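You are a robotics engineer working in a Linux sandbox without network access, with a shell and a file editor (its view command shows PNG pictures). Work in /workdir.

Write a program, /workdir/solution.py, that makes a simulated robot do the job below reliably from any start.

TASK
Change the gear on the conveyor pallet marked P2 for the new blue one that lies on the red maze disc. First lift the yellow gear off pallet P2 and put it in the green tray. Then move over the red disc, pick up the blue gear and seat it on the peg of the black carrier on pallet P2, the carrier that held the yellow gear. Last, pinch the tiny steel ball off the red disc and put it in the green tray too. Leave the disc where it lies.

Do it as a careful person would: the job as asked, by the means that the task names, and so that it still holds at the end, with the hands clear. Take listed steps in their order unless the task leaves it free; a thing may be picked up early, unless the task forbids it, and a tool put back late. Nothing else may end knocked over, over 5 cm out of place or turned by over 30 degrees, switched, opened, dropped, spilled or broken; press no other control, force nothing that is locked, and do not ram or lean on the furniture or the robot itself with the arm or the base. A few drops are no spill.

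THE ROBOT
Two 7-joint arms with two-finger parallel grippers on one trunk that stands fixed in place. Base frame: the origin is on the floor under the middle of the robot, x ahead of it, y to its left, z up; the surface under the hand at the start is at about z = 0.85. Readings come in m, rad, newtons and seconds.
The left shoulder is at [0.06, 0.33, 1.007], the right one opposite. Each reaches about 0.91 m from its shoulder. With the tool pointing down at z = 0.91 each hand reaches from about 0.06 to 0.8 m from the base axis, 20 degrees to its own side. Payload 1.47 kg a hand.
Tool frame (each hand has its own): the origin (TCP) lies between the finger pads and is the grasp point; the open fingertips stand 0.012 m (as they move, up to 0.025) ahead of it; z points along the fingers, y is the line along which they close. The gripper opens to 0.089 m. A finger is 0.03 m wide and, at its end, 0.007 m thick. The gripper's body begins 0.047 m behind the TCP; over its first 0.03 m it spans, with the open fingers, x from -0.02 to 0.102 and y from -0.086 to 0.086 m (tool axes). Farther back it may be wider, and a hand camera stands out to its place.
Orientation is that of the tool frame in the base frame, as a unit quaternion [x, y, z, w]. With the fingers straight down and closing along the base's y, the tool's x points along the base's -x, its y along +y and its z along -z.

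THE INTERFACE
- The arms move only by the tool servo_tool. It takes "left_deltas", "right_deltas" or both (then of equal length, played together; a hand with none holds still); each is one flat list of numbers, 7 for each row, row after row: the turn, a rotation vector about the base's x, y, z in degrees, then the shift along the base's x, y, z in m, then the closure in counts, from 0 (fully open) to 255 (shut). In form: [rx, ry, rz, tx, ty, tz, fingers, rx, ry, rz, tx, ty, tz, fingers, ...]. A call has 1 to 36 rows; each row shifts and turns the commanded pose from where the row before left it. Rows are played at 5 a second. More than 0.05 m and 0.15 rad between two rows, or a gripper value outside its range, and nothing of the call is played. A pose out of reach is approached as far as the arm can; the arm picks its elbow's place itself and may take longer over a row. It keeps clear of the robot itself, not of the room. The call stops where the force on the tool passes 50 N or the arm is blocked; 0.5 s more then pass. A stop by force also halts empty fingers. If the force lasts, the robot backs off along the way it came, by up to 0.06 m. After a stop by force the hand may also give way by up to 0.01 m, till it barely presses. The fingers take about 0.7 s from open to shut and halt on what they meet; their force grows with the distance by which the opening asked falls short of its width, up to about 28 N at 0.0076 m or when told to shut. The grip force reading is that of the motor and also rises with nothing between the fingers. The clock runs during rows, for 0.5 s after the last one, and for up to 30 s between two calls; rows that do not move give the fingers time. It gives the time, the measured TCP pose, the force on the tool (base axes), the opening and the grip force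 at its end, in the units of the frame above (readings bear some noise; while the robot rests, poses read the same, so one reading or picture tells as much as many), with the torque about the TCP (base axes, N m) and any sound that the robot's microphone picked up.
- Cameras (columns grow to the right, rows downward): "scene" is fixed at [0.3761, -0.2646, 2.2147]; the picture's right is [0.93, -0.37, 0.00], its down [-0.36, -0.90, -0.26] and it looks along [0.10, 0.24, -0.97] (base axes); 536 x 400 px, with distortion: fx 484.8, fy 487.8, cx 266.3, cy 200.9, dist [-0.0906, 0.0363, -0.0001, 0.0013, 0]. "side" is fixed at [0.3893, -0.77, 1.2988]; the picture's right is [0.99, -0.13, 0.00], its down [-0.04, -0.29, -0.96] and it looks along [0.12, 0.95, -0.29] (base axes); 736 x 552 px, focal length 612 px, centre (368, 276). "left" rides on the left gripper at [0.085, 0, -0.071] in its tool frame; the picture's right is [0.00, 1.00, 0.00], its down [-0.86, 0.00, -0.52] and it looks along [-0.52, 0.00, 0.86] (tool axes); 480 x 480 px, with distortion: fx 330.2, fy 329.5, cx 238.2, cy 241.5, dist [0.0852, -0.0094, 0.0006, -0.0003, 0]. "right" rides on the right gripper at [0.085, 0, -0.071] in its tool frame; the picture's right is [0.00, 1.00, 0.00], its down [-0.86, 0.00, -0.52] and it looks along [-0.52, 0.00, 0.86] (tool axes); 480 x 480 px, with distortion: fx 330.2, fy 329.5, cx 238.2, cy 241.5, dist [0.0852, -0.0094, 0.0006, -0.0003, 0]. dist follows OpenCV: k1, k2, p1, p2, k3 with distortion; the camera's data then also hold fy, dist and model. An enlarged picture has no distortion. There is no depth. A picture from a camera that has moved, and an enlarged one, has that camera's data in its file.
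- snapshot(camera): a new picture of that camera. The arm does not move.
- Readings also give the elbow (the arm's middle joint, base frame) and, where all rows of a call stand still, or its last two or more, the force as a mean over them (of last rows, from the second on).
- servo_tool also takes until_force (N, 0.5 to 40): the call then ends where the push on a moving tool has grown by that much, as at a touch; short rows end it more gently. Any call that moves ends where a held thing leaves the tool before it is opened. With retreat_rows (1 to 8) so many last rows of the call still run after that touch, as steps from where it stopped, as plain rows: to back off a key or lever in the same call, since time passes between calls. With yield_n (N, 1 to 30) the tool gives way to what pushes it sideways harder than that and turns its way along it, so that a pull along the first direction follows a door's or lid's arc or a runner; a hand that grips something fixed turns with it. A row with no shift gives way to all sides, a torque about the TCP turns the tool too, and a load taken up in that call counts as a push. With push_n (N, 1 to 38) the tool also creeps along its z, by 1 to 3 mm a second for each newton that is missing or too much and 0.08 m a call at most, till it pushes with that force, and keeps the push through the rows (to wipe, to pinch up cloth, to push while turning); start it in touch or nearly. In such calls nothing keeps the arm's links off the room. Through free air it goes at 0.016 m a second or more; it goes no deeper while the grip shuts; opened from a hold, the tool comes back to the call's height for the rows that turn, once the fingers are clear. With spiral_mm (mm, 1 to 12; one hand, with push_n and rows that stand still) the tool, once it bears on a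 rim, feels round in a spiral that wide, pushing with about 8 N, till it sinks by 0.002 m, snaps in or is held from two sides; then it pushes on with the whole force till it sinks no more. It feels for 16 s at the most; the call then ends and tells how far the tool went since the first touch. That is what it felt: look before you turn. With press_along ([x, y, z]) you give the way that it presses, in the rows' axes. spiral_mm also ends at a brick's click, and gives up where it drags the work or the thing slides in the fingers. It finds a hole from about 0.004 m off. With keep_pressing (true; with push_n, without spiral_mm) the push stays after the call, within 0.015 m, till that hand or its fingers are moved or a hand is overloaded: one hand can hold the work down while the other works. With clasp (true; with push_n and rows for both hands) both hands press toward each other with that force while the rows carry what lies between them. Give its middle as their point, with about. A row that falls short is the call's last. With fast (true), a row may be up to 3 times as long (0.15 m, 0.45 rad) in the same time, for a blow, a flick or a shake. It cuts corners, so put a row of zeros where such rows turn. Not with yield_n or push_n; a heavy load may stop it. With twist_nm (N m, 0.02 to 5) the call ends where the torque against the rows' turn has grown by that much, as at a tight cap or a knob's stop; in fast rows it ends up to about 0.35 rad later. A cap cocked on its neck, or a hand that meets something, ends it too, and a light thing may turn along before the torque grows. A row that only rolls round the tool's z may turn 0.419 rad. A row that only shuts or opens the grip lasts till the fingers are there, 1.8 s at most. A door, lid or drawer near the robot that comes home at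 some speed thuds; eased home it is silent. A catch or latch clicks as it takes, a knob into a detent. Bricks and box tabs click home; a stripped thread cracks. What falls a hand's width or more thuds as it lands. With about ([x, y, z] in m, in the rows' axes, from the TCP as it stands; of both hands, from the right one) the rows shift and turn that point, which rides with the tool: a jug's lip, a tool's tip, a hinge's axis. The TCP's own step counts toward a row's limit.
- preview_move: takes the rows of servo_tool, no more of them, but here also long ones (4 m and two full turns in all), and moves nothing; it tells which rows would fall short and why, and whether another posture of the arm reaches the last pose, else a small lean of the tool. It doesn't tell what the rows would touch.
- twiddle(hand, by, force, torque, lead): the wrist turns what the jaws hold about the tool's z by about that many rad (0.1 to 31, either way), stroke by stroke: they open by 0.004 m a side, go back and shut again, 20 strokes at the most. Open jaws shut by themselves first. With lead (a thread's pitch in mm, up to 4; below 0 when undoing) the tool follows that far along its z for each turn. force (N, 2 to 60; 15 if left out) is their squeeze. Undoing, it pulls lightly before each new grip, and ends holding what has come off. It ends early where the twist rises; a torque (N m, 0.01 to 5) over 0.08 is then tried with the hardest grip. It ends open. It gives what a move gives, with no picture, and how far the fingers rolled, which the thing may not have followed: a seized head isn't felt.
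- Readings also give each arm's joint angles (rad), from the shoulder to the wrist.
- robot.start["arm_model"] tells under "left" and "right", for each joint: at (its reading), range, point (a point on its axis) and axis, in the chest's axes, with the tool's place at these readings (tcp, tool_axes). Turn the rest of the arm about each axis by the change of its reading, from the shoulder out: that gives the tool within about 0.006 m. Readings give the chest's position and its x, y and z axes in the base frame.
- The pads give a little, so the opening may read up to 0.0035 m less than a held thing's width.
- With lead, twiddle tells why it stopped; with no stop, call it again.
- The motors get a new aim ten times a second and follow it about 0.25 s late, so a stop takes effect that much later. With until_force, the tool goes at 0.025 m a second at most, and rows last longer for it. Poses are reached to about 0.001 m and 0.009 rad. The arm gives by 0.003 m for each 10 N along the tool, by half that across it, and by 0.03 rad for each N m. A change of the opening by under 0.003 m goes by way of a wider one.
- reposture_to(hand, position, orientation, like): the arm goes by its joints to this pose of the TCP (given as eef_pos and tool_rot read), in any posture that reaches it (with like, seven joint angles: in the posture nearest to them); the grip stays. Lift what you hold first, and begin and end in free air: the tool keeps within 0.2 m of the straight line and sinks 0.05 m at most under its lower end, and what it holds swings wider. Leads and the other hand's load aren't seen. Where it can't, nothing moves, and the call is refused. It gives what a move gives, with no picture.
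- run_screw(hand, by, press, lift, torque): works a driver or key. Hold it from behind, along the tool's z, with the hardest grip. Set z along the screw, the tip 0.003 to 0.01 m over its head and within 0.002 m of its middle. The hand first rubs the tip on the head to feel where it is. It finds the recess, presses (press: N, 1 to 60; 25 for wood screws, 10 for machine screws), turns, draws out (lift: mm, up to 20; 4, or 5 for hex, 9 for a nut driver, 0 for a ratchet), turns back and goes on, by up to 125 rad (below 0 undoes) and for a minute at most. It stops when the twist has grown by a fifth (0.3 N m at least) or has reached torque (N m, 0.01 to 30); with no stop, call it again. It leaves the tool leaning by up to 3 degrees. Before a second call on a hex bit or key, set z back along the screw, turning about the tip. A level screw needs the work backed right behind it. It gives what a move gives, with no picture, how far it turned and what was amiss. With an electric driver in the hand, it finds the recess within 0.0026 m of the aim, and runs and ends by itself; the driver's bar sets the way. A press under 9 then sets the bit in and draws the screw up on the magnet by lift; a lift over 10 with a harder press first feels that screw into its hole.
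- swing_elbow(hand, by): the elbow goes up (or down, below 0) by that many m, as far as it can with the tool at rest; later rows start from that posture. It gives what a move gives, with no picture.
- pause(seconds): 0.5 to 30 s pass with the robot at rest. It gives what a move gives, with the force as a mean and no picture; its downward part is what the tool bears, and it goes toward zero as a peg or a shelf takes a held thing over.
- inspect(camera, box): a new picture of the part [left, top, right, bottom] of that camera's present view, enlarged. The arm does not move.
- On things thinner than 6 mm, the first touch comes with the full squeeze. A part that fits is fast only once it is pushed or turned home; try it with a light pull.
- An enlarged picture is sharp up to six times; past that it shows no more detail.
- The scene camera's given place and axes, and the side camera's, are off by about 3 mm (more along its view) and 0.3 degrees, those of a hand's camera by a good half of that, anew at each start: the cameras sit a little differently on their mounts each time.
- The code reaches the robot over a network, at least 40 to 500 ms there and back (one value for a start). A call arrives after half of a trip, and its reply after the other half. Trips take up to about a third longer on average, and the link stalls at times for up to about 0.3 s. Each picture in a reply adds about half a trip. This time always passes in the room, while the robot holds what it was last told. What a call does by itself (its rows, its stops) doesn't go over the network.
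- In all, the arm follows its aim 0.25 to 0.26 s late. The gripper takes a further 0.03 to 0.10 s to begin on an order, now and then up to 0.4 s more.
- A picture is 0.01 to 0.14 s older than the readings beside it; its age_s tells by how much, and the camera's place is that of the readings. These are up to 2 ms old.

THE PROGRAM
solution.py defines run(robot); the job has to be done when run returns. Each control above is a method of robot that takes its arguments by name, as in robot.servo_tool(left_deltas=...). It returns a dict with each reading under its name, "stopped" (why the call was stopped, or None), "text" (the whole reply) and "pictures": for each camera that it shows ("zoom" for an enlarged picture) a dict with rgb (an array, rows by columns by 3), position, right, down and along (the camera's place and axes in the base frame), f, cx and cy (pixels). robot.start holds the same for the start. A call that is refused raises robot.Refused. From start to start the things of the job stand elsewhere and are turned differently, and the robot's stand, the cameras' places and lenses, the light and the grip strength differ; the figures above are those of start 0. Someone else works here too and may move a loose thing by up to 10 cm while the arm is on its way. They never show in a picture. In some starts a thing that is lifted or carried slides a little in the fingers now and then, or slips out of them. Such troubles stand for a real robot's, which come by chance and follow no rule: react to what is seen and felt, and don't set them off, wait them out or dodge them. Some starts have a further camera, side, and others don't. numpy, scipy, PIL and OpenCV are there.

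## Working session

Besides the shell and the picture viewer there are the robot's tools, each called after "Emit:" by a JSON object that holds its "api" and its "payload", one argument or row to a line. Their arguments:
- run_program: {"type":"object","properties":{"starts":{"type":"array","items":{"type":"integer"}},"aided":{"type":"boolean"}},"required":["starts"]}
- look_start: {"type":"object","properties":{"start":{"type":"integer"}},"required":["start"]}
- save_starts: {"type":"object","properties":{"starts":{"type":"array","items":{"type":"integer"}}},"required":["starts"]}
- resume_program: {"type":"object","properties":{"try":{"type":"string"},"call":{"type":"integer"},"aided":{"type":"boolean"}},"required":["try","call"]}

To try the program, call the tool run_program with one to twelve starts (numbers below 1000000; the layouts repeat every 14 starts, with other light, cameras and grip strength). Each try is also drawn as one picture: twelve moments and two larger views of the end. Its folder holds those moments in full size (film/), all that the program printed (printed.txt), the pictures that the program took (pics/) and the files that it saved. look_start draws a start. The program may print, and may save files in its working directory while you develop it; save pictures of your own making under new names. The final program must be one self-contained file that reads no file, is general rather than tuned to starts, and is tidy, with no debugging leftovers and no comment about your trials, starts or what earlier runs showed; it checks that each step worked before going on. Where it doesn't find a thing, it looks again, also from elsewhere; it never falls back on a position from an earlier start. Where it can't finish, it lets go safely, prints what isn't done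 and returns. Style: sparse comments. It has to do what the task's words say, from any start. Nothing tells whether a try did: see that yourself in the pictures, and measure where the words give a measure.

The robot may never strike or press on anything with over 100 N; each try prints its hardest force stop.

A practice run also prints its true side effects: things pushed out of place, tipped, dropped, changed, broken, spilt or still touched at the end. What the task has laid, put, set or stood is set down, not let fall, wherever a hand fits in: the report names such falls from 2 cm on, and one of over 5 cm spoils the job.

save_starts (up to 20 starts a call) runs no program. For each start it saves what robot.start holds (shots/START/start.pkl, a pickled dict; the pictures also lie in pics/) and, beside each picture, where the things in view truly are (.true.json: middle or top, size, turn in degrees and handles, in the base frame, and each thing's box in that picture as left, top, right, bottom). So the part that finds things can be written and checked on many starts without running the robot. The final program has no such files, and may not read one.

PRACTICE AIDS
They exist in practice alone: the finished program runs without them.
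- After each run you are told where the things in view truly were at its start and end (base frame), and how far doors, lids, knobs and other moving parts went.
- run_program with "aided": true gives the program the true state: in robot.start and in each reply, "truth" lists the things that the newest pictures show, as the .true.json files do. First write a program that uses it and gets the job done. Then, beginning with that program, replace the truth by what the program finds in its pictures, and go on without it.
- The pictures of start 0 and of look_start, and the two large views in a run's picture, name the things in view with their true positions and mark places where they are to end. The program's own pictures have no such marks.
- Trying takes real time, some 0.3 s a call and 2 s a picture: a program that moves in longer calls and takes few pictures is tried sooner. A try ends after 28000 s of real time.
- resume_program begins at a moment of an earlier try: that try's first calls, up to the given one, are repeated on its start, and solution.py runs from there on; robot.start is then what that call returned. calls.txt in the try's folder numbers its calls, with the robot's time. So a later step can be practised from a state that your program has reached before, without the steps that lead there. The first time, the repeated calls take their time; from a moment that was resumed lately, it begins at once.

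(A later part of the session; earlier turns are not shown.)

Emit:
{"api": "run_program", "payload": {
  "starts": [200,201,202,203,204,205,206,207,208,209,210,211]
}}

```text
start 200: the program ran to its end; ended at 245 s after 120 calls; force stops 0; side effects: none; picture: runs/044_start200/film.png
truly, at the start (base frame, m): 9-tooth gear middle [0.733, -0.144, 1.026], turned -73.0 degrees; good tray top [0.507, 0.442, 0.854], turned 83.0 degrees; 12-tooth gear middle [0.46, -0.06, 0.892], turned -90.0 degrees; carrier top [0.732, -0.143, 1.008], turned -90.0 degrees; steel ball middle [0.382, -0.022, 0.878], turned 20.0 degrees; mode switch middle [0.428, -0.612, 0.924], turned to 0.0 degrees (shut 0.0, open 90.0); start button middle [0.352, -0.607, 0.918], slid to -0.0 (shut 0.0, open 0.004); loading stop switch middle [0.428, -0.678, 0.924], turned to 0.0 degrees (shut 0.0, open 90.0); stop button middle [0.352, -0.663, 0.918], slid to -0.0 (shut 0.0, open 0.004); jog button middle [0.352, -0.719, 0.918], slid to -0.0 (shut 0.0, open 0.004); inspection stop switch middle [0.428, -0.744, 0.924], turned to 0.0 degrees (shut 0.0, open 90.0); check button middle [0.352, -0.775, 0.918], slid to -0.0 (shut 0.0, open 0.004); ring light switch middle [0.428, -0.81, 0.924], turned to 0.0 degrees (shut 0.0, open 90.0); speed dial middle [0.512, -0.832, 0.924], turned to 90.0 degrees (shut 0.0, open 180.0); emergency stop middle [0.375, -0.915, 0.946], slid to 0.0 (shut 0.0, open 0.009)
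truly, at the end (base frame, m): 9-tooth gear middle [0.517, 0.432, 0.872], turned -80.0 degrees; good tray top [0.507, 0.442, 0.854], turned 83.0 degrees; 12-tooth gear middle [0.731, -0.143, 1.026], turned -70.0 degrees; carrier top [0.732, -0.143, 1.008], turned -90.0 degrees; steel ball middle [0.515, 0.499, 0.858], turned 160.0 degrees; start button middle [0.352, -0.607, 0.918], slid to -0.0 (shut 0.0, open 0.004); stop button middle [0.352, -0.663, 0.918], slid to -0.0 (shut 0.0, open 0.004); jog button middle [0.352, -0.719, 0.918], slid to -0.0 (shut 0.0, open 0.004); mode switch middle [0.428, -0.612, 0.924], turned to 0.0 degrees (shut 0.0, open 90.0); loading stop switch middle [0.428, -0.678, 0.924], turned to 0.0 degrees (shut 0.0, open 90.0); check button middle [0.352, -0.775, 0.918], slid to -0.0 (shut 0.0, open 0.004); inspection stop switch middle [0.428, -0.744, 0.924], turned to 0.0 degrees (shut 0.0, open 90.0); reset button middle [0.352, -0.831, 0.918], slid to -0.0 (shut 0.0, open 0.004); ring light switch middle [0.428, -0.81, 0.924], turned to 0.0 degrees (shut 0.0, open 90.0); 10-tooth gear middle [0.36, 0.8, 0.868], turned 90.0 degrees
truly, parts that move: mode switch turns from 0 (shut) to 90 (open) degrees: 0 at the start, 0 to 0 on the way, 0 at the end; start button slides from 0 (shut) to 4 (open) mm: -0 at the start, -0 to -0 on the way, -0 at the end; loading stop switch turns from 0 (shut) to 90 (open) degrees: 0 at the start, 0 to 0 on the way, 0 at the end; stop button slides from 0 (shut) to 4 (open) mm: -0 at the start, -0 to -0 on the way, -0 at the end; jog button slides from 0 (shut) to 4 (open) mm: -0 at the start, -0 to -0 on the way, -0 at the end; inspection stop switch turns from 0 (shut) to 90 (open) degrees: 0 at the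 start, 0 to 0 on the way, 0 at the end; check button slides from 0 (shut) to 4 (open) mm: -0 at the start, -0 to -0 on the way, -0 at the end; ring light switch turns from 0 (shut) to 90 (open) degrees: 0 at the start, 0 to 0 on the way, 0 at the end

start 201: the program ran to its end; ended at 203 s after 90 calls; force stops 0; side effects: none; picture: runs/044_start201/film.png
truly, at the start (base frame, m): 9-tooth gear middle [0.683, -0.194, 1.026], turned -73.0 degrees; good tray top [0.346, 0.171, 0.854], turned -84.0 degrees; 12-tooth gear middle [0.41, -0.11, 0.892], turned -90.0 degrees; carrier top [0.682, -0.193, 1.008], turned -90.0 degrees; steel ball middle [0.336, -0.149, 0.878], turned -110.0 degrees; passed-parts tray middle [0.346, 0.171, 0.885], turned -84.0 degrees; maze disc middle [0.39, -0.11, 0.862], turned -90.0 degrees; loading stop finger middle [0.657, 0.08, 0.983], slid to -0.0 (shut 0.0, open 0.042); conveyor pallet middle [0.683, 0.167, 0.995], turned -90.0 degrees; gear carrier middle [0.682, -0.193, 1.015], turned -90.0 degrees; inspection stop finger middle [0.657, -0.28, 0.983], slid to -0.0 (shut 0.0, open 0.042); conveyor pallet middle [0.682, -0.193, 0.995], turned -90.0 degrees
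truly, at the end (base frame, m): 9-tooth gear middle [0.359, 0.181, 0.872], turned -100.0 degrees; good tray top [0.346, 0.171, 0.854], turned -84.0 degrees; 12-tooth gear middle [0.682, -0.194, 1.026], turned -100.0 degrees; carrier top [0.682, -0.193, 1.008], turned -90.0 degrees; steel ball middle [0.353, 0.117, 0.858], turned -50.0 degrees; start button middle [0.302, -0.657, 0.918], slid to -0.0 (shut 0.0, open 0.004); stop button middle [0.302, -0.713, 0.918], slid to -0.0 (shut 0.0, open 0.004); mode switch middle [0.378, -0.662, 0.924], turned to 0.0 degrees (shut 0.0, open 90.0); loading stop switch middle [0.378, -0.728, 0.924], turned to 0.0 degrees (shut 0.0, open 90.0); 10-tooth gear middle [0.31, 0.75, 0.868], turned 90.0 degrees; 14-tooth gear middle [0.425, 0.755, 0.868], turned 85.0 degrees
truly, parts that move: loading stop finger slides from 0 (shut) to 42 (open) mm: -0 at the start, -0 to -0 on the way, -0 at the end; inspection stop finger slides from 0 (shut) to 42 (open) mm: -0 at the start, -0 to -0 on the way, -0 at the end; loading stop switch turns from 0 (shut) to 90 (open) degrees: 0 at the start, 0 to 0 on the way, 0 at the end; start button slides from 0 (shut) to 4 (open) mm: -0 at the start, -0 to -0 on the way, -0 at the end; stop button slides from 0 (shut) to 4 (open) mm: -0 at the start, -0 to -0 on the way, -0 at the end; mode switch turns from 0 (shut) to 90 (open) degrees: 0 at the start, 0 to 0 on the way, 0 at the end; right bend wheel turns from 0 (shut) to 360 (open) degrees: 0 at the start, 0 to 0 on the way, 0 at the end

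start 202: the program ran to its end; ended at 252 s after 112 calls; force stops 0; side effects: none; picture: runs/044_start202/film.png
truly, at the start (base frame, m): 9-tooth gear middle [0.783, -0.144, 1.026], turned -73.0 degrees; good tray top [0.539, 0.287, 0.854], turned 86.0 degrees; 12-tooth gear middle [0.51, -0.06, 0.892], turned -90.0 degrees; carrier top [0.782, -0.143, 1.008], turned -90.0 degrees; steel ball middle [0.576, -0.074, 0.878], turned 25.0 degrees; maze disc middle [0.49, -0.06, 0.862], turned -90.0 degrees; inspection stop finger middle [0.757, -0.23, 0.983], slid to -0.0 (shut 0.0, open 0.042); passed-parts tray middle [0.539, 0.287, 0.885], turned 86.0 degrees
truly, at the end (base frame, m): 9-tooth gear middle [0.551, 0.295, 0.872], turned 30.0 degrees; good tray top [0.539, 0.287, 0.854], turned 86.0 degrees; 12-tooth gear middle [0.783, -0.142, 1.026], turned -100.0 degrees; carrier top [0.783, -0.143, 1.008], turned -90.0 degrees; steel ball middle [0.537, 0.232, 0.858], turned -25.0 degrees
truly, parts that move: inspection stop finger slides from 0 (shut) to 42 (open) mm: -0 at the start, -0 to -0 on the way, -0 at the end; loading stop finger slides from 0 (shut) to 42 (open) mm: -0 at the start, -0 to -0 on the way, -0 at the end; right bend wheel turns from 0 (shut) to 360 (open) degrees: 0 at the start, 0 to 0 on the way, 0 at the end; front bend wheel turns from 0 (shut) to 360 (open) degrees: 0 at the start, 0 to 0 on the way, 0 at the end

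start 203: the program ran to its end; ended at 232 s after 111 calls; force stops 0; side effects: none; picture: runs/044_start203/film.png
truly, at the start (base frame, m): 9-tooth gear middle [0.783, -0.144, 1.026], turned -73.0 degrees; good tray top [0.424, 0.345, 0.854], turned 83.0 degrees; 12-tooth gear middle [0.51, -0.06, 0.892], turned -90.0 degrees; carrier top [0.782, -0.143, 1.008], turned -90.0 degrees; steel ball middle [0.435, -0.102, 0.878], turned 167.0 degrees; maze disc middle [0.49, -0.06, 0.862], turned -90.0 degrees; passed-parts tray middle [0.424, 0.345, 0.885], turned 83.0 degrees
truly, at the end (base frame, m): 9-tooth gear middle [0.437, 0.351, 0.872], turned -29.0 degrees; good tray top [0.425, 0.345, 0.854], turned 83.0 degrees; 12-tooth gear middle [0.782, -0.142, 1.026], turned -100.0 degrees; carrier top [0.782, -0.143, 1.008], turned -90.0 degrees; steel ball middle [0.418, 0.289, 0.858], turned -64.0 degrees; start button middle [0.402, -0.607, 0.918], slid to -0.0 (shut 0.0, open 0.004); stop button middle [0.402, -0.663, 0.918], slid to -0.0 (shut 0.0, open 0.004); jog button middle [0.402, -0.719, 0.918], slid to -0.0 (shut 0.0, open 0.004); mode switch middle [0.478, -0.612, 0.924], turned to 0.0 degrees (shut 0.0, open 90.0); loading stop switch middle [0.478, -0.678, 0.924], turned to 0.0 degrees (shut 0.0, open 90.0); inspection stop switch middle [0.478, -0.744, 0.924], turned to 0.0 degrees (shut 0.0, open 90.0)
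truly, parts that move: start button slides from 0 (shut) to 4 (open) mm: -0 at the start, -0 to -0 on the way, -0 at the end; stop button slides from 0 (shut) to 4 (open) mm: -0 at the start, -0 to -0 on the way, -0 at the end; jog button slides from 0 (shut) to 4 (open) mm: -0 at the start, -0 to -0 on the way, -0 at the end; mode switch turns from 0 (shut) to 90 (open) degrees: 0 at the start, 0 to 0 on the way, 0 at the end; loading stop switch turns from 0 (shut) to 90 (open) degrees: 0 at the start, 0 to 0 on the way, 0 at the end; inspection stop switch turns from 0 (shut) to 90 (open) degrees: 0 at the start, 0 to 0 on the way, 0 at the end; right bend wheel turns from 0 (shut) to 360 (open) degrees: 0 at the start, 0 to 0 on the way, 0 at the end

start 204: the program ran to its end; ended at 244 s after 91 calls; force stops 0; side effects: none; picture: runs/044_start204/film.png
truly, at the start (base frame, m): 9-tooth gear middle [0.583, -0.194, 1.026], turned -73.0 degrees; good tray top [0.249, 0.232, 0.854], turned 143.0 degrees; 12-tooth gear middle [0.31, -0.11, 0.892], turned -90.0 degrees; carrier top [0.582, -0.193, 1.008], turned -90.0 degrees; steel ball middle [0.217, -0.147, 0.878], turned 112.0 degrees; loading stop finger middle [0.557, 0.08, 0.983], slid to -0.0 (shut 0.0, open 0.042); conveyor pallet middle [0.583, 0.167, 0.995], turned -90.0 degrees; gear carrier middle [0.582, -0.193, 1.015], turned -90.0 degrees; conveyor pallet middle [0.582, -0.193, 0.995], turned -90.0 degrees; passed-parts tray middle [0.249, 0.232, 0.885], turned 143.0 degrees; maze disc middle [0.29, -0.11, 0.862], turned -90.0 degrees
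truly, at the end (base frame, m): 9-tooth gear middle [0.259, 0.225, 0.872], turned -110.0 degrees; good tray top [0.249, 0.232, 0.854], turned 143.0 degrees; 12-tooth gear middle [0.583, -0.192, 1.026], turned -89.0 degrees; carrier top [0.582, -0.193, 1.008], turned -90.0 degrees; steel ball middle [0.205, 0.265, 0.858], turned 143.0 degrees; start button middle [0.202, -0.657, 0.918], slid to -0.0 (shut 0.0, open 0.004); mode switch middle [0.278, -0.662, 0.924], turned to 0.0 degrees (shut 0.0, open 90.0); stop button middle [0.202, -0.713, 0.918], slid to -0.0 (shut 0.0, open 0.004); loading stop switch middle [0.278, -0.728, 0.924], turned to 0.0 degrees (shut 0.0, open 90.0); jog button middle [0.202, -0.769, 0.918], slid to -0.0 (shut 0.0, open 0.004); inspection stop switch middle [0.278, -0.794, 0.924], turned to 0.0 degrees (shut 0.0, open 90.0); 10-tooth gear middle [0.21, 0.75, 0.868], turned 90.0 degrees; check button middle [0.202, -0.825, 0.918], slid to -0.0 (shut 0.0, open 0.004); 14-tooth gear middle [0.325, 0.755, 0.868], turned 85.0 degrees; ring light switch middle [0.278, -0.86, 0.924], turned to 0.0 degrees (shut 0.0, open 90.0); reset button middle [0.202, -0.881, 0.918], slid to -0.0 (shut 0.0, open 0.004)
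truly, parts that move: loading stop finger slides from 0 (shut) to 42 (open) mm: -0 at the start, -0 to -0 on the way, -0 at the end; start button slides from 0 (shut) to 4 (open) mm: -0 at the start, -0 to -0 on the way, -0 at the end; mode switch turns from 0 (shut) to 90 (open) degrees: 0 at the start, 0 to 0 on the way, 0 at the end; stop button slides from 0 (shut) to 4 (open) mm: -0 at the start, -0 to -0 on the way, -0 at the end; loading stop switch turns from 0 (shut) to 90 (open) degrees: 0 at the start, 0 to 0 on the way, 0 at the end; jog button slides from 0 (shut) to 4 (open) mm: -0 at the start, -0 to -0 on the way, -0 at the end; inspection stop switch turns from 0 (shut) to 90 (open) degrees: 0 at the start, 0 to 0 on the way, 0 at the end; check button slides from 0 (shut) to 4 (open) mm: -0 at the start, -0 to -0 on the way, -0 at the end

start 205: the program ran to its end; ended at 281 s after 127 calls; force stops 0; side effects: none; picture: runs/044_start205/film.png
truly, at the start (base frame, m): 9-tooth gear middle [0.583, -0.194, 1.026], turned -73.0 degrees; good tray top [0.242, 0.245, 0.854], turned 151.0 degrees; 12-tooth gear middle [0.31, -0.11, 0.892], turned -90.0 degrees; carrier top [0.582, -0.193, 1.008], turned -90.0 degrees; conveyor pallet middle [0.583, 0.167, 0.995], turned -90.0 degrees; mode switch middle [0.278, -0.662, 0.924], turned to 0.0 degrees (shut 0.0, open 90.0); loading stop switch middle [0.278, -0.728, 0.924], turned to 0.0 degrees (shut 0.0, open 90.0); start button middle [0.202, -0.657, 0.918], slid to -0.0 (shut 0.0, open 0.004); stop button middle [0.202, -0.713, 0.918], slid to -0.0 (shut 0.0, open 0.004); inspection stop switch middle [0.278, -0.794, 0.924], turned to 0.0 degrees (shut 0.0, open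 90.0); passed-parts tray middle [0.242, 0.245, 0.885], turned 151.0 degrees; jog button middle [0.202, -0.769, 0.918], slid to -0.0 (shut 0.0, open 0.004); speed dial middle [0.362, -0.882, 0.924], turned to 90.0 degrees (shut 0.0, open 180.0); maze disc middle [0.29, -0.11, 0.862], turned -90.0 degrees; gear carrier middle [0.582, -0.193, 1.015], turned -90.0 degrees; conveyor pallet middle [0.582, -0.193, 0.995], turned -90.0 degrees
truly, at the end (base frame, m): 9-tooth gear middle [0.236, 0.242, 0.872], turned -170.0 degrees; good tray top [0.242, 0.245, 0.854], turned 151.0 degrees; 12-tooth gear middle [0.582, -0.193, 1.026], turned -90.0 degrees; carrier top [0.582, -0.193, 1.008], turned -90.0 degrees; steel ball middle [0.293, 0.218, 0.858], turned 170.0 degrees; start button middle [0.202, -0.657, 0.918], slid to -0.0 (shut 0.0, open 0.004); mode switch middle [0.278, -0.662, 0.924], turned to 0.0 degrees (shut 0.0, open 90.0); stop button middle [0.202, -0.713, 0.918], slid to -0.0 (shut 0.0, open 0.004); loading stop switch middle [0.278, -0.728, 0.924], turned to 0.0 degrees (shut 0.0, open 90.0); jog button middle [0.202, -0.769, 0.918], slid to -0.0 (shut 0.0, open 0.004); inspection stop switch middle [0.278, -0.794, 0.924], turned to 0.0 degrees (shut 0.0, open 90.0); 10-tooth gear middle [0.21, 0.75, 0.868], turned 90.0 degrees; 14-tooth gear middle [0.325, 0.755, 0.868], turned 85.0 degrees; speed dial middle [0.362, -0.882, 0.924], turned to 90.0 degrees (shut 0.0, open 180.0)
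truly, parts that move: mode switch turns from 0 (shut) to 90 (open) degrees: 0 at the start, 0 to 0 on the way, 0 at the end; loading stop switch turns from 0 (shut) to 90 (open) degrees: 0 at the start, 0 to 0 on the way, 0 at the end; start button slides from 0 (shut) to 4 (open) mm: -0 at the start, -0 to -0 on the way, -0 at the end; stop button slides from 0 (shut) to 4 (open) mm: -0 at the start, -0 to -0 on the way, -0 at the end; inspection stop switch turns from 0 (shut) to 90 (open) degrees: 0 at the start, 0 to 0 on the way, 0 at the end; jog button slides from 0 (shut) to 4 (open) mm: -0 at the start, -0 to -0 on the way, -0 at the end; speed dial turns from 0 (shut) to 180 (open) degrees: 90 at the start, 90 to 90 on the way, 90 at the end; emergency stop slides from 0 (shut) to 9 (open) mm: 0 at the start, 0 to 0 on the way, 0 at the end
Setback: the yellow gear slid to the fingertips and was put back

start 206: the program ran to its end; ended at 246 s after 112 calls; force stops 0; side effects: none; picture: runs/044_start206/film.png
truly, at the start (base frame, m): 9-tooth gear middle [0.733, -0.144, 1.026], turned -73.0 degrees; good tray top [0.513, 0.426, 0.854], turned 115.0 degrees; 12-tooth gear middle [0.46, -0.06, 0.892], turned -90.0 degrees; carrier top [0.732, -0.143, 1.008], turned -90.0 degrees; steel ball middle [0.427, 0.029, 0.878], turned 71.0 degrees; mode switch middle [0.428, -0.612, 0.924], turned to 0.0 degrees (shut 0.0, open 90.0); start button middle [0.352, -0.607, 0.918], slid to -0.0 (shut 0.0, open 0.004); loading stop switch middle [0.428, -0.678, 0.924], turned to 0.0 degrees (shut 0.0, open 90.0); stop button middle [0.352, -0.663, 0.918], slid to -0.0 (shut 0.0, open 0.004); jog button middle [0.352, -0.719, 0.918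], slid to -0.0 (shut 0.0, open 0.004); inspection stop switch middle [0.428, -0.744, 0.924], turned to 0.0 degrees (shut 0.0, open 90.0); check button middle [0.352, -0.775, 0.918], slid to -0.0 (shut 0.0, open 0.004); ring light switch middle [0.428, -0.81, 0.924], turned to 0.0 degrees (shut 0.0, open 90.0); passed-parts tray middle [0.513, 0.426, 0.885], turned 115.0 degrees; speed dial middle [0.512, -0.832, 0.924], turned to 90.0 degrees (shut 0.0, open 180.0)
truly, at the end (base frame, m): 9-tooth gear middle [0.508, 0.441, 0.872], turned 0.0 degrees; good tray top [0.513, 0.426, 0.854], turned 115.0 degrees; 12-tooth gear middle [0.732, -0.144, 1.026], turned -70.0 degrees; carrier top [0.732, -0.143, 1.008], turned -90.0 degrees; steel ball middle [0.536, 0.378, 0.858], turned 51.0 degrees; start button middle [0.352, -0.607, 0.918], slid to -0.0 (shut 0.0, open 0.004); 10-tooth gear middle [0.36, 0.8, 0.868], turned 90.0 degrees
truly, parts that move: mode switch turns from 0 (shut) to 90 (open) degrees: 0 at the start, 0 to 0 on the way, 0 at the end; start button slides from 0 (shut) to 4 (open) mm: -0 at the start, -0 to -0 on the way, -0 at the end; loading stop switch turns from 0 (shut) to 90 (open) degrees: 0 at the start, 0 to 0 on the way, 0 at the end; stop button slides from 0 (shut) to 4 (open) mm: -0 at the start, -0 to -0 on the way, -0 at the end; jog button slides from 0 (shut) to 4 (open) mm: -0 at the start, -0 to -0 on the way, -0 at the end; inspection stop switch turns from 0 (shut) to 90 (open) degrees: 0 at the start, 0 to 0 on the way, 0 at the end; check button slides from 0 (shut) to 4 (open) mm: -0 at the start, -0 to -0 on the way, -0 at the end; ring light switch turns from 0 (shut) to 90 (open) degrees: 0 at the start, 0 to 0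 on the way, 0 at the end

start 207: the program ran to its end; ended at 197 s after 94 calls; force stops 0; side effects: none; picture: runs/044_start207/film.png
truly, at the start (base frame, m): 9-tooth gear middle [0.733, -0.144, 1.026], turned -73.0 degrees; good tray top [0.47, 0.267, 0.854], turned -6.0 degrees; 12-tooth gear middle [0.46, -0.06, 0.892], turned -90.0 degrees; carrier top [0.732, -0.143, 1.008], turned -90.0 degrees; steel ball middle [0.38, -0.003, 0.878], turned -132.0 degrees; mode switch middle [0.428, -0.612, 0.924], turned to 0.0 degrees (shut 0.0, open 90.0); start button middle [0.352, -0.607, 0.918], slid to -0.0 (shut 0.0, open 0.004); stop button middle [0.352, -0.663, 0.918], slid to -0.0 (shut 0.0, open 0.004); loading stop switch middle [0.428, -0.678, 0.924], turned to 0.0 degrees (shut 0.0, open 90.0); jog button middle [0.352, -0.719, 0.918], slid to -0.0 (shut 0.0, open 0.004); inspection stop switch middle [0.428, -0.744, 0.924], turned to 0.0 degrees (shut 0.0, open 90.0); speed dial middle [0.512, -0.832, 0.924], turned to 90.0 degrees (shut 0.0, open 180.0); passed-parts tray middle [0.47, 0.267, 0.885], turned -6.0 degrees; maze disc middle [0.44, -0.06, 0.862], turned -90.0 degrees; conveyor pallet middle [0.733, 0.217, 0.995], turned -90.0 degrees
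truly, at the end (base frame, m): 9-tooth gear middle [0.48, 0.265, 0.872], turned -40.0 degrees; good tray top [0.47, 0.267, 0.854], turned -6.0 degrees; 12-tooth gear middle [0.729, -0.144, 1.026], turned -70.0 degrees; carrier top [0.731, -0.144, 1.008], turned -90.0 degrees; steel ball middle [0.413, 0.272, 0.858], turned -92.0 degrees; start button middle [0.352, -0.607, 0.918], slid to -0.0 (shut 0.0, open 0.004); mode switch middle [0.428, -0.612, 0.924], turned to 0.0 degrees (shut 0.0, open 90.0); 10-tooth gear middle [0.36, 0.8, 0.868], turned 90.0 degrees
truly, parts that move: mode switch turns from 0 (shut) to 90 (open) degrees: 0 at the start, 0 to 0 on the way, 0 at the end; start button slides from 0 (shut) to 4 (open) mm: -0 at the start, -0 to -0 on the way, -0 at the end; stop button slides from 0 (shut) to 4 (open) mm: -0 at the start, -0 to -0 on the way, -0 at the end; loading stop switch turns from 0 (shut) to 90 (open) degrees: 0 at the start, 0 to 0 on the way, 0 at the end; jog button slides from 0 (shut) to 4 (open) mm: -0 at the start, -0 to -0 on the way, -0 at the end; inspection stop switch turns from 0 (shut) to 90 (open) degrees: 0 at the start, 0 to 0 on the way, 0 at the end; speed dial turns from 0 (shut) to 180 (open) degrees: 90 at the start, 90 to 90 on the way, 90 at the end; inspection stop finger slides from 0 (shut) to 42 (open) mm: -0 at the start, -0 to -0 on the way, -0 at the end

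start 208: the program ran to its end; ended at 200 s after 92 calls; force stops 0; side effects: none; picture: runs/044_start208/film.png
truly, at the start (base frame, m): 9-tooth gear middle [0.683, -0.144, 1.026], turned -73.0 degrees; good tray top [0.395, 0.304, 0.854], turned -10.0 degrees; 12-tooth gear middle [0.41, -0.06, 0.892], turned -90.0 degrees; carrier top [0.682, -0.143, 1.008], turned -90.0 degrees; steel ball middle [0.475, -0.086, 0.878], turned -161.0 degrees; mode switch middle [0.378, -0.612, 0.924], turned to 0.0 degrees (shut 0.0, open 90.0); start button middle [0.302, -0.607, 0.918], slid to -0.0 (shut 0.0, open 0.004); loading stop switch middle [0.378, -0.678, 0.924], turned to 0.0 degrees (shut 0.0, open 90.0); stop button middle [0.302, -0.663, 0.918], slid to -0.0 (shut 0.0, open 0.004); inspection stop switch middle [0.378, -0.744, 0.924], turned to 0.0 degrees (shut 0.0, open 90.0); jog button middle [0.302, -0.719, 0.918], slid to -0.0 (shut 0.0, open 0.004); ring light switch middle [0.378, -0.81, 0.924], turned to 0.0 degrees (shut 0.0, open 90.0); speed dial middle [0.462, -0.832, 0.924], turned to 90.0 degrees (shut 0.0, open 180.0); passed-parts tray middle [0.395, 0.304, 0.885], turned -10.0 degrees; emergency stop middle [0.325, -0.915, 0.946], slid to 0.0 (shut 0.0, open 0.009); main switch middle [0.456, -0.92, 0.922], turned to 90.0 degrees (shut 0.0, open 90.0)
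truly, at the end (base frame, m): 9-tooth gear middle [0.406, 0.315, 0.872], turned -50.0 degrees; good tray top [0.395, 0.304, 0.854], turned -10.0 degrees; 12-tooth gear middle [0.682, -0.141, 1.026], turned -100.0 degrees; carrier top [0.682, -0.143, 1.008], turned -90.0 degrees; steel ball middle [0.338, 0.314, 0.858], turned -121.0 degrees; start button middle [0.302, -0.607, 0.918], slid to -0.0 (shut 0.0, open 0.004); stop button middle [0.302, -0.663, 0.918], slid to -0.0 (shut 0.0, open 0.004); jog button middle [0.302, -0.719, 0.918], slid to -0.0 (shut 0.0, open 0.004); mode switch middle [0.378, -0.612, 0.924], turned to 0.0 degrees (shut 0.0, open 90.0); loading stop switch middle [0.378, -0.678, 0.924], turned to 0.0 degrees (shut 0.0, open 90.0); inspection stop switch middle [0.378, -0.744, 0.924], turned to 0.0 degrees (shut 0.0, open 90.0); ring light switch middle [0.378, -0.81, 0.924], turned to 0.0 degrees (shut 0.0, open 90.0); 10-tooth gear middle [0.31, 0.8, 0.868], turned 90.0 degrees; emergency stop middle [0.325, -0.915, 0.946], slid to 0.0 (shut 0.0, open 0.009)
truly, parts that move: mode switch turns from 0 (shut) to 90 (open) degrees: 0 at the start, 0 to 0 on the way, 0 at the end; start button slides from 0 (shut) to 4 (open) mm: -0 at the start, -0 to -0 on the way, -0 at the end; loading stop switch turns from 0 (shut) to 90 (open) degrees: 0 at the start, 0 to 0 on the way, 0 at the end; stop button slides from 0 (shut) to 4 (open) mm: -0 at the start, -0 to -0 on the way, -0 at the end; inspection stop switch turns from 0 (shut) to 90 (open) degrees: 0 at the start, 0 to 0 on the way, 0 at the end; jog button slides from 0 (shut) to 4 (open) mm: -0 at the start, -0 to -0 on the way, -0 at the end; ring light switch turns from 0 (shut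) to 90 (open) degrees: 0 at the start, 0 to 0 on the way, 0 at the end; speed dial turns from 0 (shut) to 180 (open) degrees: 90 at the start, 90 to 90 on the way, 90 at the end

start 209: the program ran to its end; ended at 187 s after 90 calls; force stops 0; side effects: none; picture: runs/044_start209/film.png
truly, at the start (base frame, m): 9-tooth gear middle [0.683, -0.144, 1.026], turned -73.0 degrees; good tray top [0.414, 0.268, 0.854], turned -78.0 degrees; 12-tooth gear middle [0.41, -0.06, 0.892], turned -90.0 degrees; carrier top [0.682, -0.143, 1.008], turned -90.0 degrees; steel ball middle [0.339, -0.036, 0.878], turned 39.0 degrees; mode switch middle [0.378, -0.612, 0.924], turned to 0.0 degrees (shut 0.0, open 90.0); loading stop switch middle [0.378, -0.678, 0.924], turned to 0.0 degrees (shut 0.0, open 90.0); inspection stop switch middle [0.378, -0.744, 0.924], turned to 0.0 degrees (shut 0.0, open 90.0); stop button middle [0.302, -0.663, 0.918], slid to -0.0 (shut 0.0, open 0.004); start button middle [0.302, -0.607, 0.918], slid to -0.0 (shut 0.0, open 0.004); speed dial middle [0.462, -0.832, 0.924], turned to 90.0 degrees (shut 0.0, open 180.0); ring light switch middle [0.378, -0.81, 0.924], turned to 0.0 degrees (shut 0.0, open 90.0); jog button middle [0.302, -0.719, 0.918], slid to -0.0 (shut 0.0, open 0.004); check button middle [0.302, -0.775, 0.918], slid to -0.0 (shut 0.0, open 0.004); passed-parts tray middle [0.414, 0.268, 0.885], turned -78.0 degrees; reset button middle [0.302, -0.831, 0.918], slid to -0.0 (shut 0.0, open 0.004)
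truly, at the end (base frame, m): 9-tooth gear middle [0.425, 0.278, 0.872], turned -79.0 degrees; good tray top [0.417, 0.268, 0.854], turned -77.0 degrees; 12-tooth gear middle [0.684, -0.142, 1.026], turned -90.0 degrees; carrier top [0.683, -0.142, 1.008], turned -90.0 degrees; steel ball middle [0.429, 0.216, 0.858], turned 10.0 degrees; start button middle [0.302, -0.607, 0.918], slid to -0.0 (shut 0.0, open 0.004); stop button middle [0.302, -0.663, 0.918], slid to -0.0 (shut 0.0, open 0.004); jog button middle [0.302, -0.719, 0.918], slid to -0.0 (shut 0.0, open 0.004); mode switch middle [0.378, -0.612, 0.924], turned to 0.0 degrees (shut 0.0, open 90.0); loading stop switch middle [0.378, -0.678, 0.924], turned to 0.0 degrees (shut 0.0, open 90.0); check button middle [0.302, -0.775, 0.918], slid to -0.0 (shut 0.0, open 0.004); inspection stop switch middle [0.378, -0.744, 0.924], turned to 0.0 degrees (shut 0.0, open 90.0); reset button middle [0.302, -0.831, 0.918], slid to -0.0 (shut 0.0, open 0.004); ring light switch middle [0.378, -0.81, 0.924], turned to 0.0 degrees (shut 0.0, open 90.0); emergency stop middle [0.325, -0.915, 0.946], slid to 0.0 (shut 0.0, open 0.009)
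truly, parts that move: mode switch turns from 0 (shut) to 90 (open) degrees: 0 at the start, 0 to 0 on the way, 0 at the end; loading stop switch turns from 0 (shut) to 90 (open) degrees: 0 at the start, 0 to 0 on the way, 0 at the end; inspection stop switch turns from 0 (shut) to 90 (open) degrees: 0 at the start, 0 to 0 on the way, 0 at the end; stop button slides from 0 (shut) to 4 (open) mm: -0 at the start, -0 to -0 on the way, -0 at the end; start button slides from 0 (shut) to 4 (open) mm: -0 at the start, -0 to -0 on the way, -0 at the end; speed dial turns from 0 (shut) to 180 (open) degrees: 90 at the start, 90 to 90 on the way, 90 at the end; ring light switch turns from 0 (shut) to 90 (open) degrees: 0 at the start, 0 to 0 on the way, 0 at the end; jog button slides from 0 (shut) to 4 (open) mm: -0 at the start, -0 to -0 on the way, -0 at the end

start 210: the program ran to its end; ended at 209 s after 92 calls; force stops 0; side effects: none; picture: runs/044_start210/film.png
truly, at the start (base frame, m): 9-tooth gear middle [0.733, -0.144, 1.026], turned -73.0 degrees; good tray top [0.511, 0.196, 0.854], turned 179.0 degrees; 12-tooth gear middle [0.46, -0.06, 0.892], turned -90.0 degrees; carrier top [0.732, -0.143, 1.008], turned -90.0 degrees; steel ball middle [0.402, -0.098, 0.878], turned -125.0 degrees; maze disc middle [0.44, -0.06, 0.862], turned -90.0 degrees; inspection stop finger middle [0.707, -0.23, 0.983], slid to -0.0 (shut 0.0, open 0.042); gear carrier middle [0.732, -0.143, 1.015], turned -90.0 degrees; passed-parts tray middle [0.511, 0.196, 0.885], turned 179.0 degrees; conveyor pallet middle [0.732, -0.143, 0.995], turned -90.0 degrees; loading stop finger middle [0.707, 0.13, 0.983], slid to -0.0 (shut 0.0, open 0.042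)
truly, at the end (base frame, m): 9-tooth gear middle [0.518, 0.205, 0.872], turned -40.0 degrees; good tray top [0.511, 0.196, 0.854], turned 179.0 degrees; 12-tooth gear middle [0.732, -0.142, 1.026], turned -70.0 degrees; carrier top [0.733, -0.143, 1.008], turned -90.0 degrees; steel ball middle [0.449, 0.197, 0.858], turned -75.0 degrees; start button middle [0.352, -0.607, 0.918], slid to -0.0 (shut 0.0, open 0.004); 10-tooth gear middle [0.36, 0.8, 0.868], turned 90.0 degrees
truly, parts that move: inspection stop finger slides from 0 (shut) to 42 (open) mm: -0 at the start, -0 to -0 on the way, -0 at the end; loading stop finger slides from 0 (shut) to 42 (open) mm: -0 at the start, -0 to -0 on the way, -0 at the end; right bend wheel turns from 0 (shut) to 360 (open) degrees: 0 at the start, 0 to 0 on the way, 0 at the end; start button slides from 0 (shut) to 4 (open) mm: -0 at the start, -0 to -0 on the way, -0 at the end

start 211: the program ran to its end; ended at 184 s after 92 calls; force stops 0; side effects: none; picture: runs/044_start211/film.png
truly, at the start (base frame, m): 9-tooth gear middle [0.733, -0.194, 1.026], turned -73.0 degrees; good tray top [0.536, 0.146, 0.854], turned 18.0 degrees; 12-tooth gear middle [0.46, -0.11, 0.892], turned -90.0 degrees; carrier top [0.732, -0.193, 1.008], turned -90.0 degrees; steel ball middle [0.38, -0.087, 0.878], turned 42.0 degrees; passed-parts tray middle [0.536, 0.146, 0.885], turned 18.0 degrees; maze disc middle [0.44, -0.11, 0.862], turned -90.0 degrees; loading stop finger middle [0.707, 0.08, 0.983], slid to -0.0 (shut 0.0, open 0.042); conveyor pallet middle [0.733, 0.167, 0.995], turned -90.0 degrees; inspection stop finger middle [0.707, -0.28, 0.983], slid to -0.0 (shut 0.0, open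 0.042); gear carrier middle [0.732, -0.193, 1.015], turned -90.0 degrees; conveyor pallet middle [0.732, -0.193, 0.995], turned -90.0 degrees
truly, at the end (base frame, m): 9-tooth gear middle [0.544, 0.155, 0.872], turned -20.0 degrees; good tray top [0.536, 0.146, 0.854], turned 18.0 degrees; 12-tooth gear middle [0.732, -0.193, 1.026], turned -70.0 degrees; carrier top [0.732, -0.193, 1.008], turned -90.0 degrees; steel ball middle [0.484, 0.128, 0.858], turned 113.0 degrees; start button middle [0.352, -0.657, 0.918], slid to -0.0 (shut 0.0, open 0.004); stop button middle [0.352, -0.713, 0.918], slid to -0.0 (shut 0.0, open 0.004); mode switch middle [0.428, -0.662, 0.924], turned to 0.0 degrees (shut 0.0, open 90.0); jog button middle [0.352, -0.769, 0.918], slid to -0.0 (shut 0.0, open 0.004); loading stop switch middle [0.428, -0.728, 0.924], turned to 0.0 degrees (shut 0.0, open 90.0); 10-tooth gear middle [0.36, 0.75, 0.868], turned 90.0 degrees; inspection stop switch middle [0.428, -0.794, 0.924], turned to 0.0 degrees (shut 0.0, open 90.0)
truly, parts that move: loading stop finger slides from 0 (shut) to 42 (open) mm: -0 at the start, -0 to -0 on the way, -0 at the end; inspection stop finger slides from 0 (shut) to 42 (open) mm: -0 at the start, -0 to -0 on the way, -0 at the end; start button slides from 0 (shut) to 4 (open) mm: -0 at the start, -0 to -0 on the way, -0 at the end; stop button slides from 0 (shut) to 4 (open) mm: -0 at the start, -0 to -0 on the way, -0 at the end; mode switch turns from 0 (shut) to 90 (open) degrees: 0 at the start, 0 to 0 on the way, 0 at the end; jog button slides from 0 (shut) to 4 (open) mm: -0 at the start, -0 to -0 on the way, -0 at the end; loading stop switch turns from 0 (shut) to 90 (open) degrees: 0 at the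 start, 0 to 0 on the way, 0 at the end; inspection stop switch turns from 0 (shut) to 90 (open) degrees: 0 at the start, 0 to 0 on the way, 0 at the end
```

```bash
cd /workdir && md5sum solution.py dev_v016/clean.py && wc -l solution.py && grep -nE "open\(|pickle|imwrite|truth|\.save\(|import " solution.py && grep -nE "#" solution.py | head -80 && ls runs | tail -15
```

```text
4b0eeb0dc07793fad4518ba9315c216b  solution.py
4b0eeb0dc07793fad4518ba9315c216b  dev_v016/clean.py
1404 solution.py
2:from collections import namedtuple
3:from contextlib import suppress
5:import cv2
6:import numpy as np
7:from scipy.ndimage import map_coordinates
8:from scipy.optimize import least_squares
9:from scipy.spatial.transform import Rotation
20:BRACKET_REACH, BENCH_BACK, BENCH_FRONT = 0.102, 0.135, 0.4  # from the conveyor's middle
56:# ---------------------------------------------------------------- the things
150:# ---------------------------------------------------------------- seeing
452:# ---------------------------------------------------------------- the cell and the arms
460:OFF_OTHER_SHOULDER = 0.15  # the robot refuses to move a hand that is nearer
868:# ---------------------------------------------------------------- holding things
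931:# ---------------------------------------------------------------- the job
950:    # ---- finding
1104:    # ---- planning
1150:    # ---- handling
1330:    # ---- checking
1342:    # ---- the steps
043_start120
043_start22
043_start9
044_start200
044_start201
044_start202
044_start203
044_start204
044_start205
044_start206
044_start207
044_start208
044_start209
044_start210
044_start211
```

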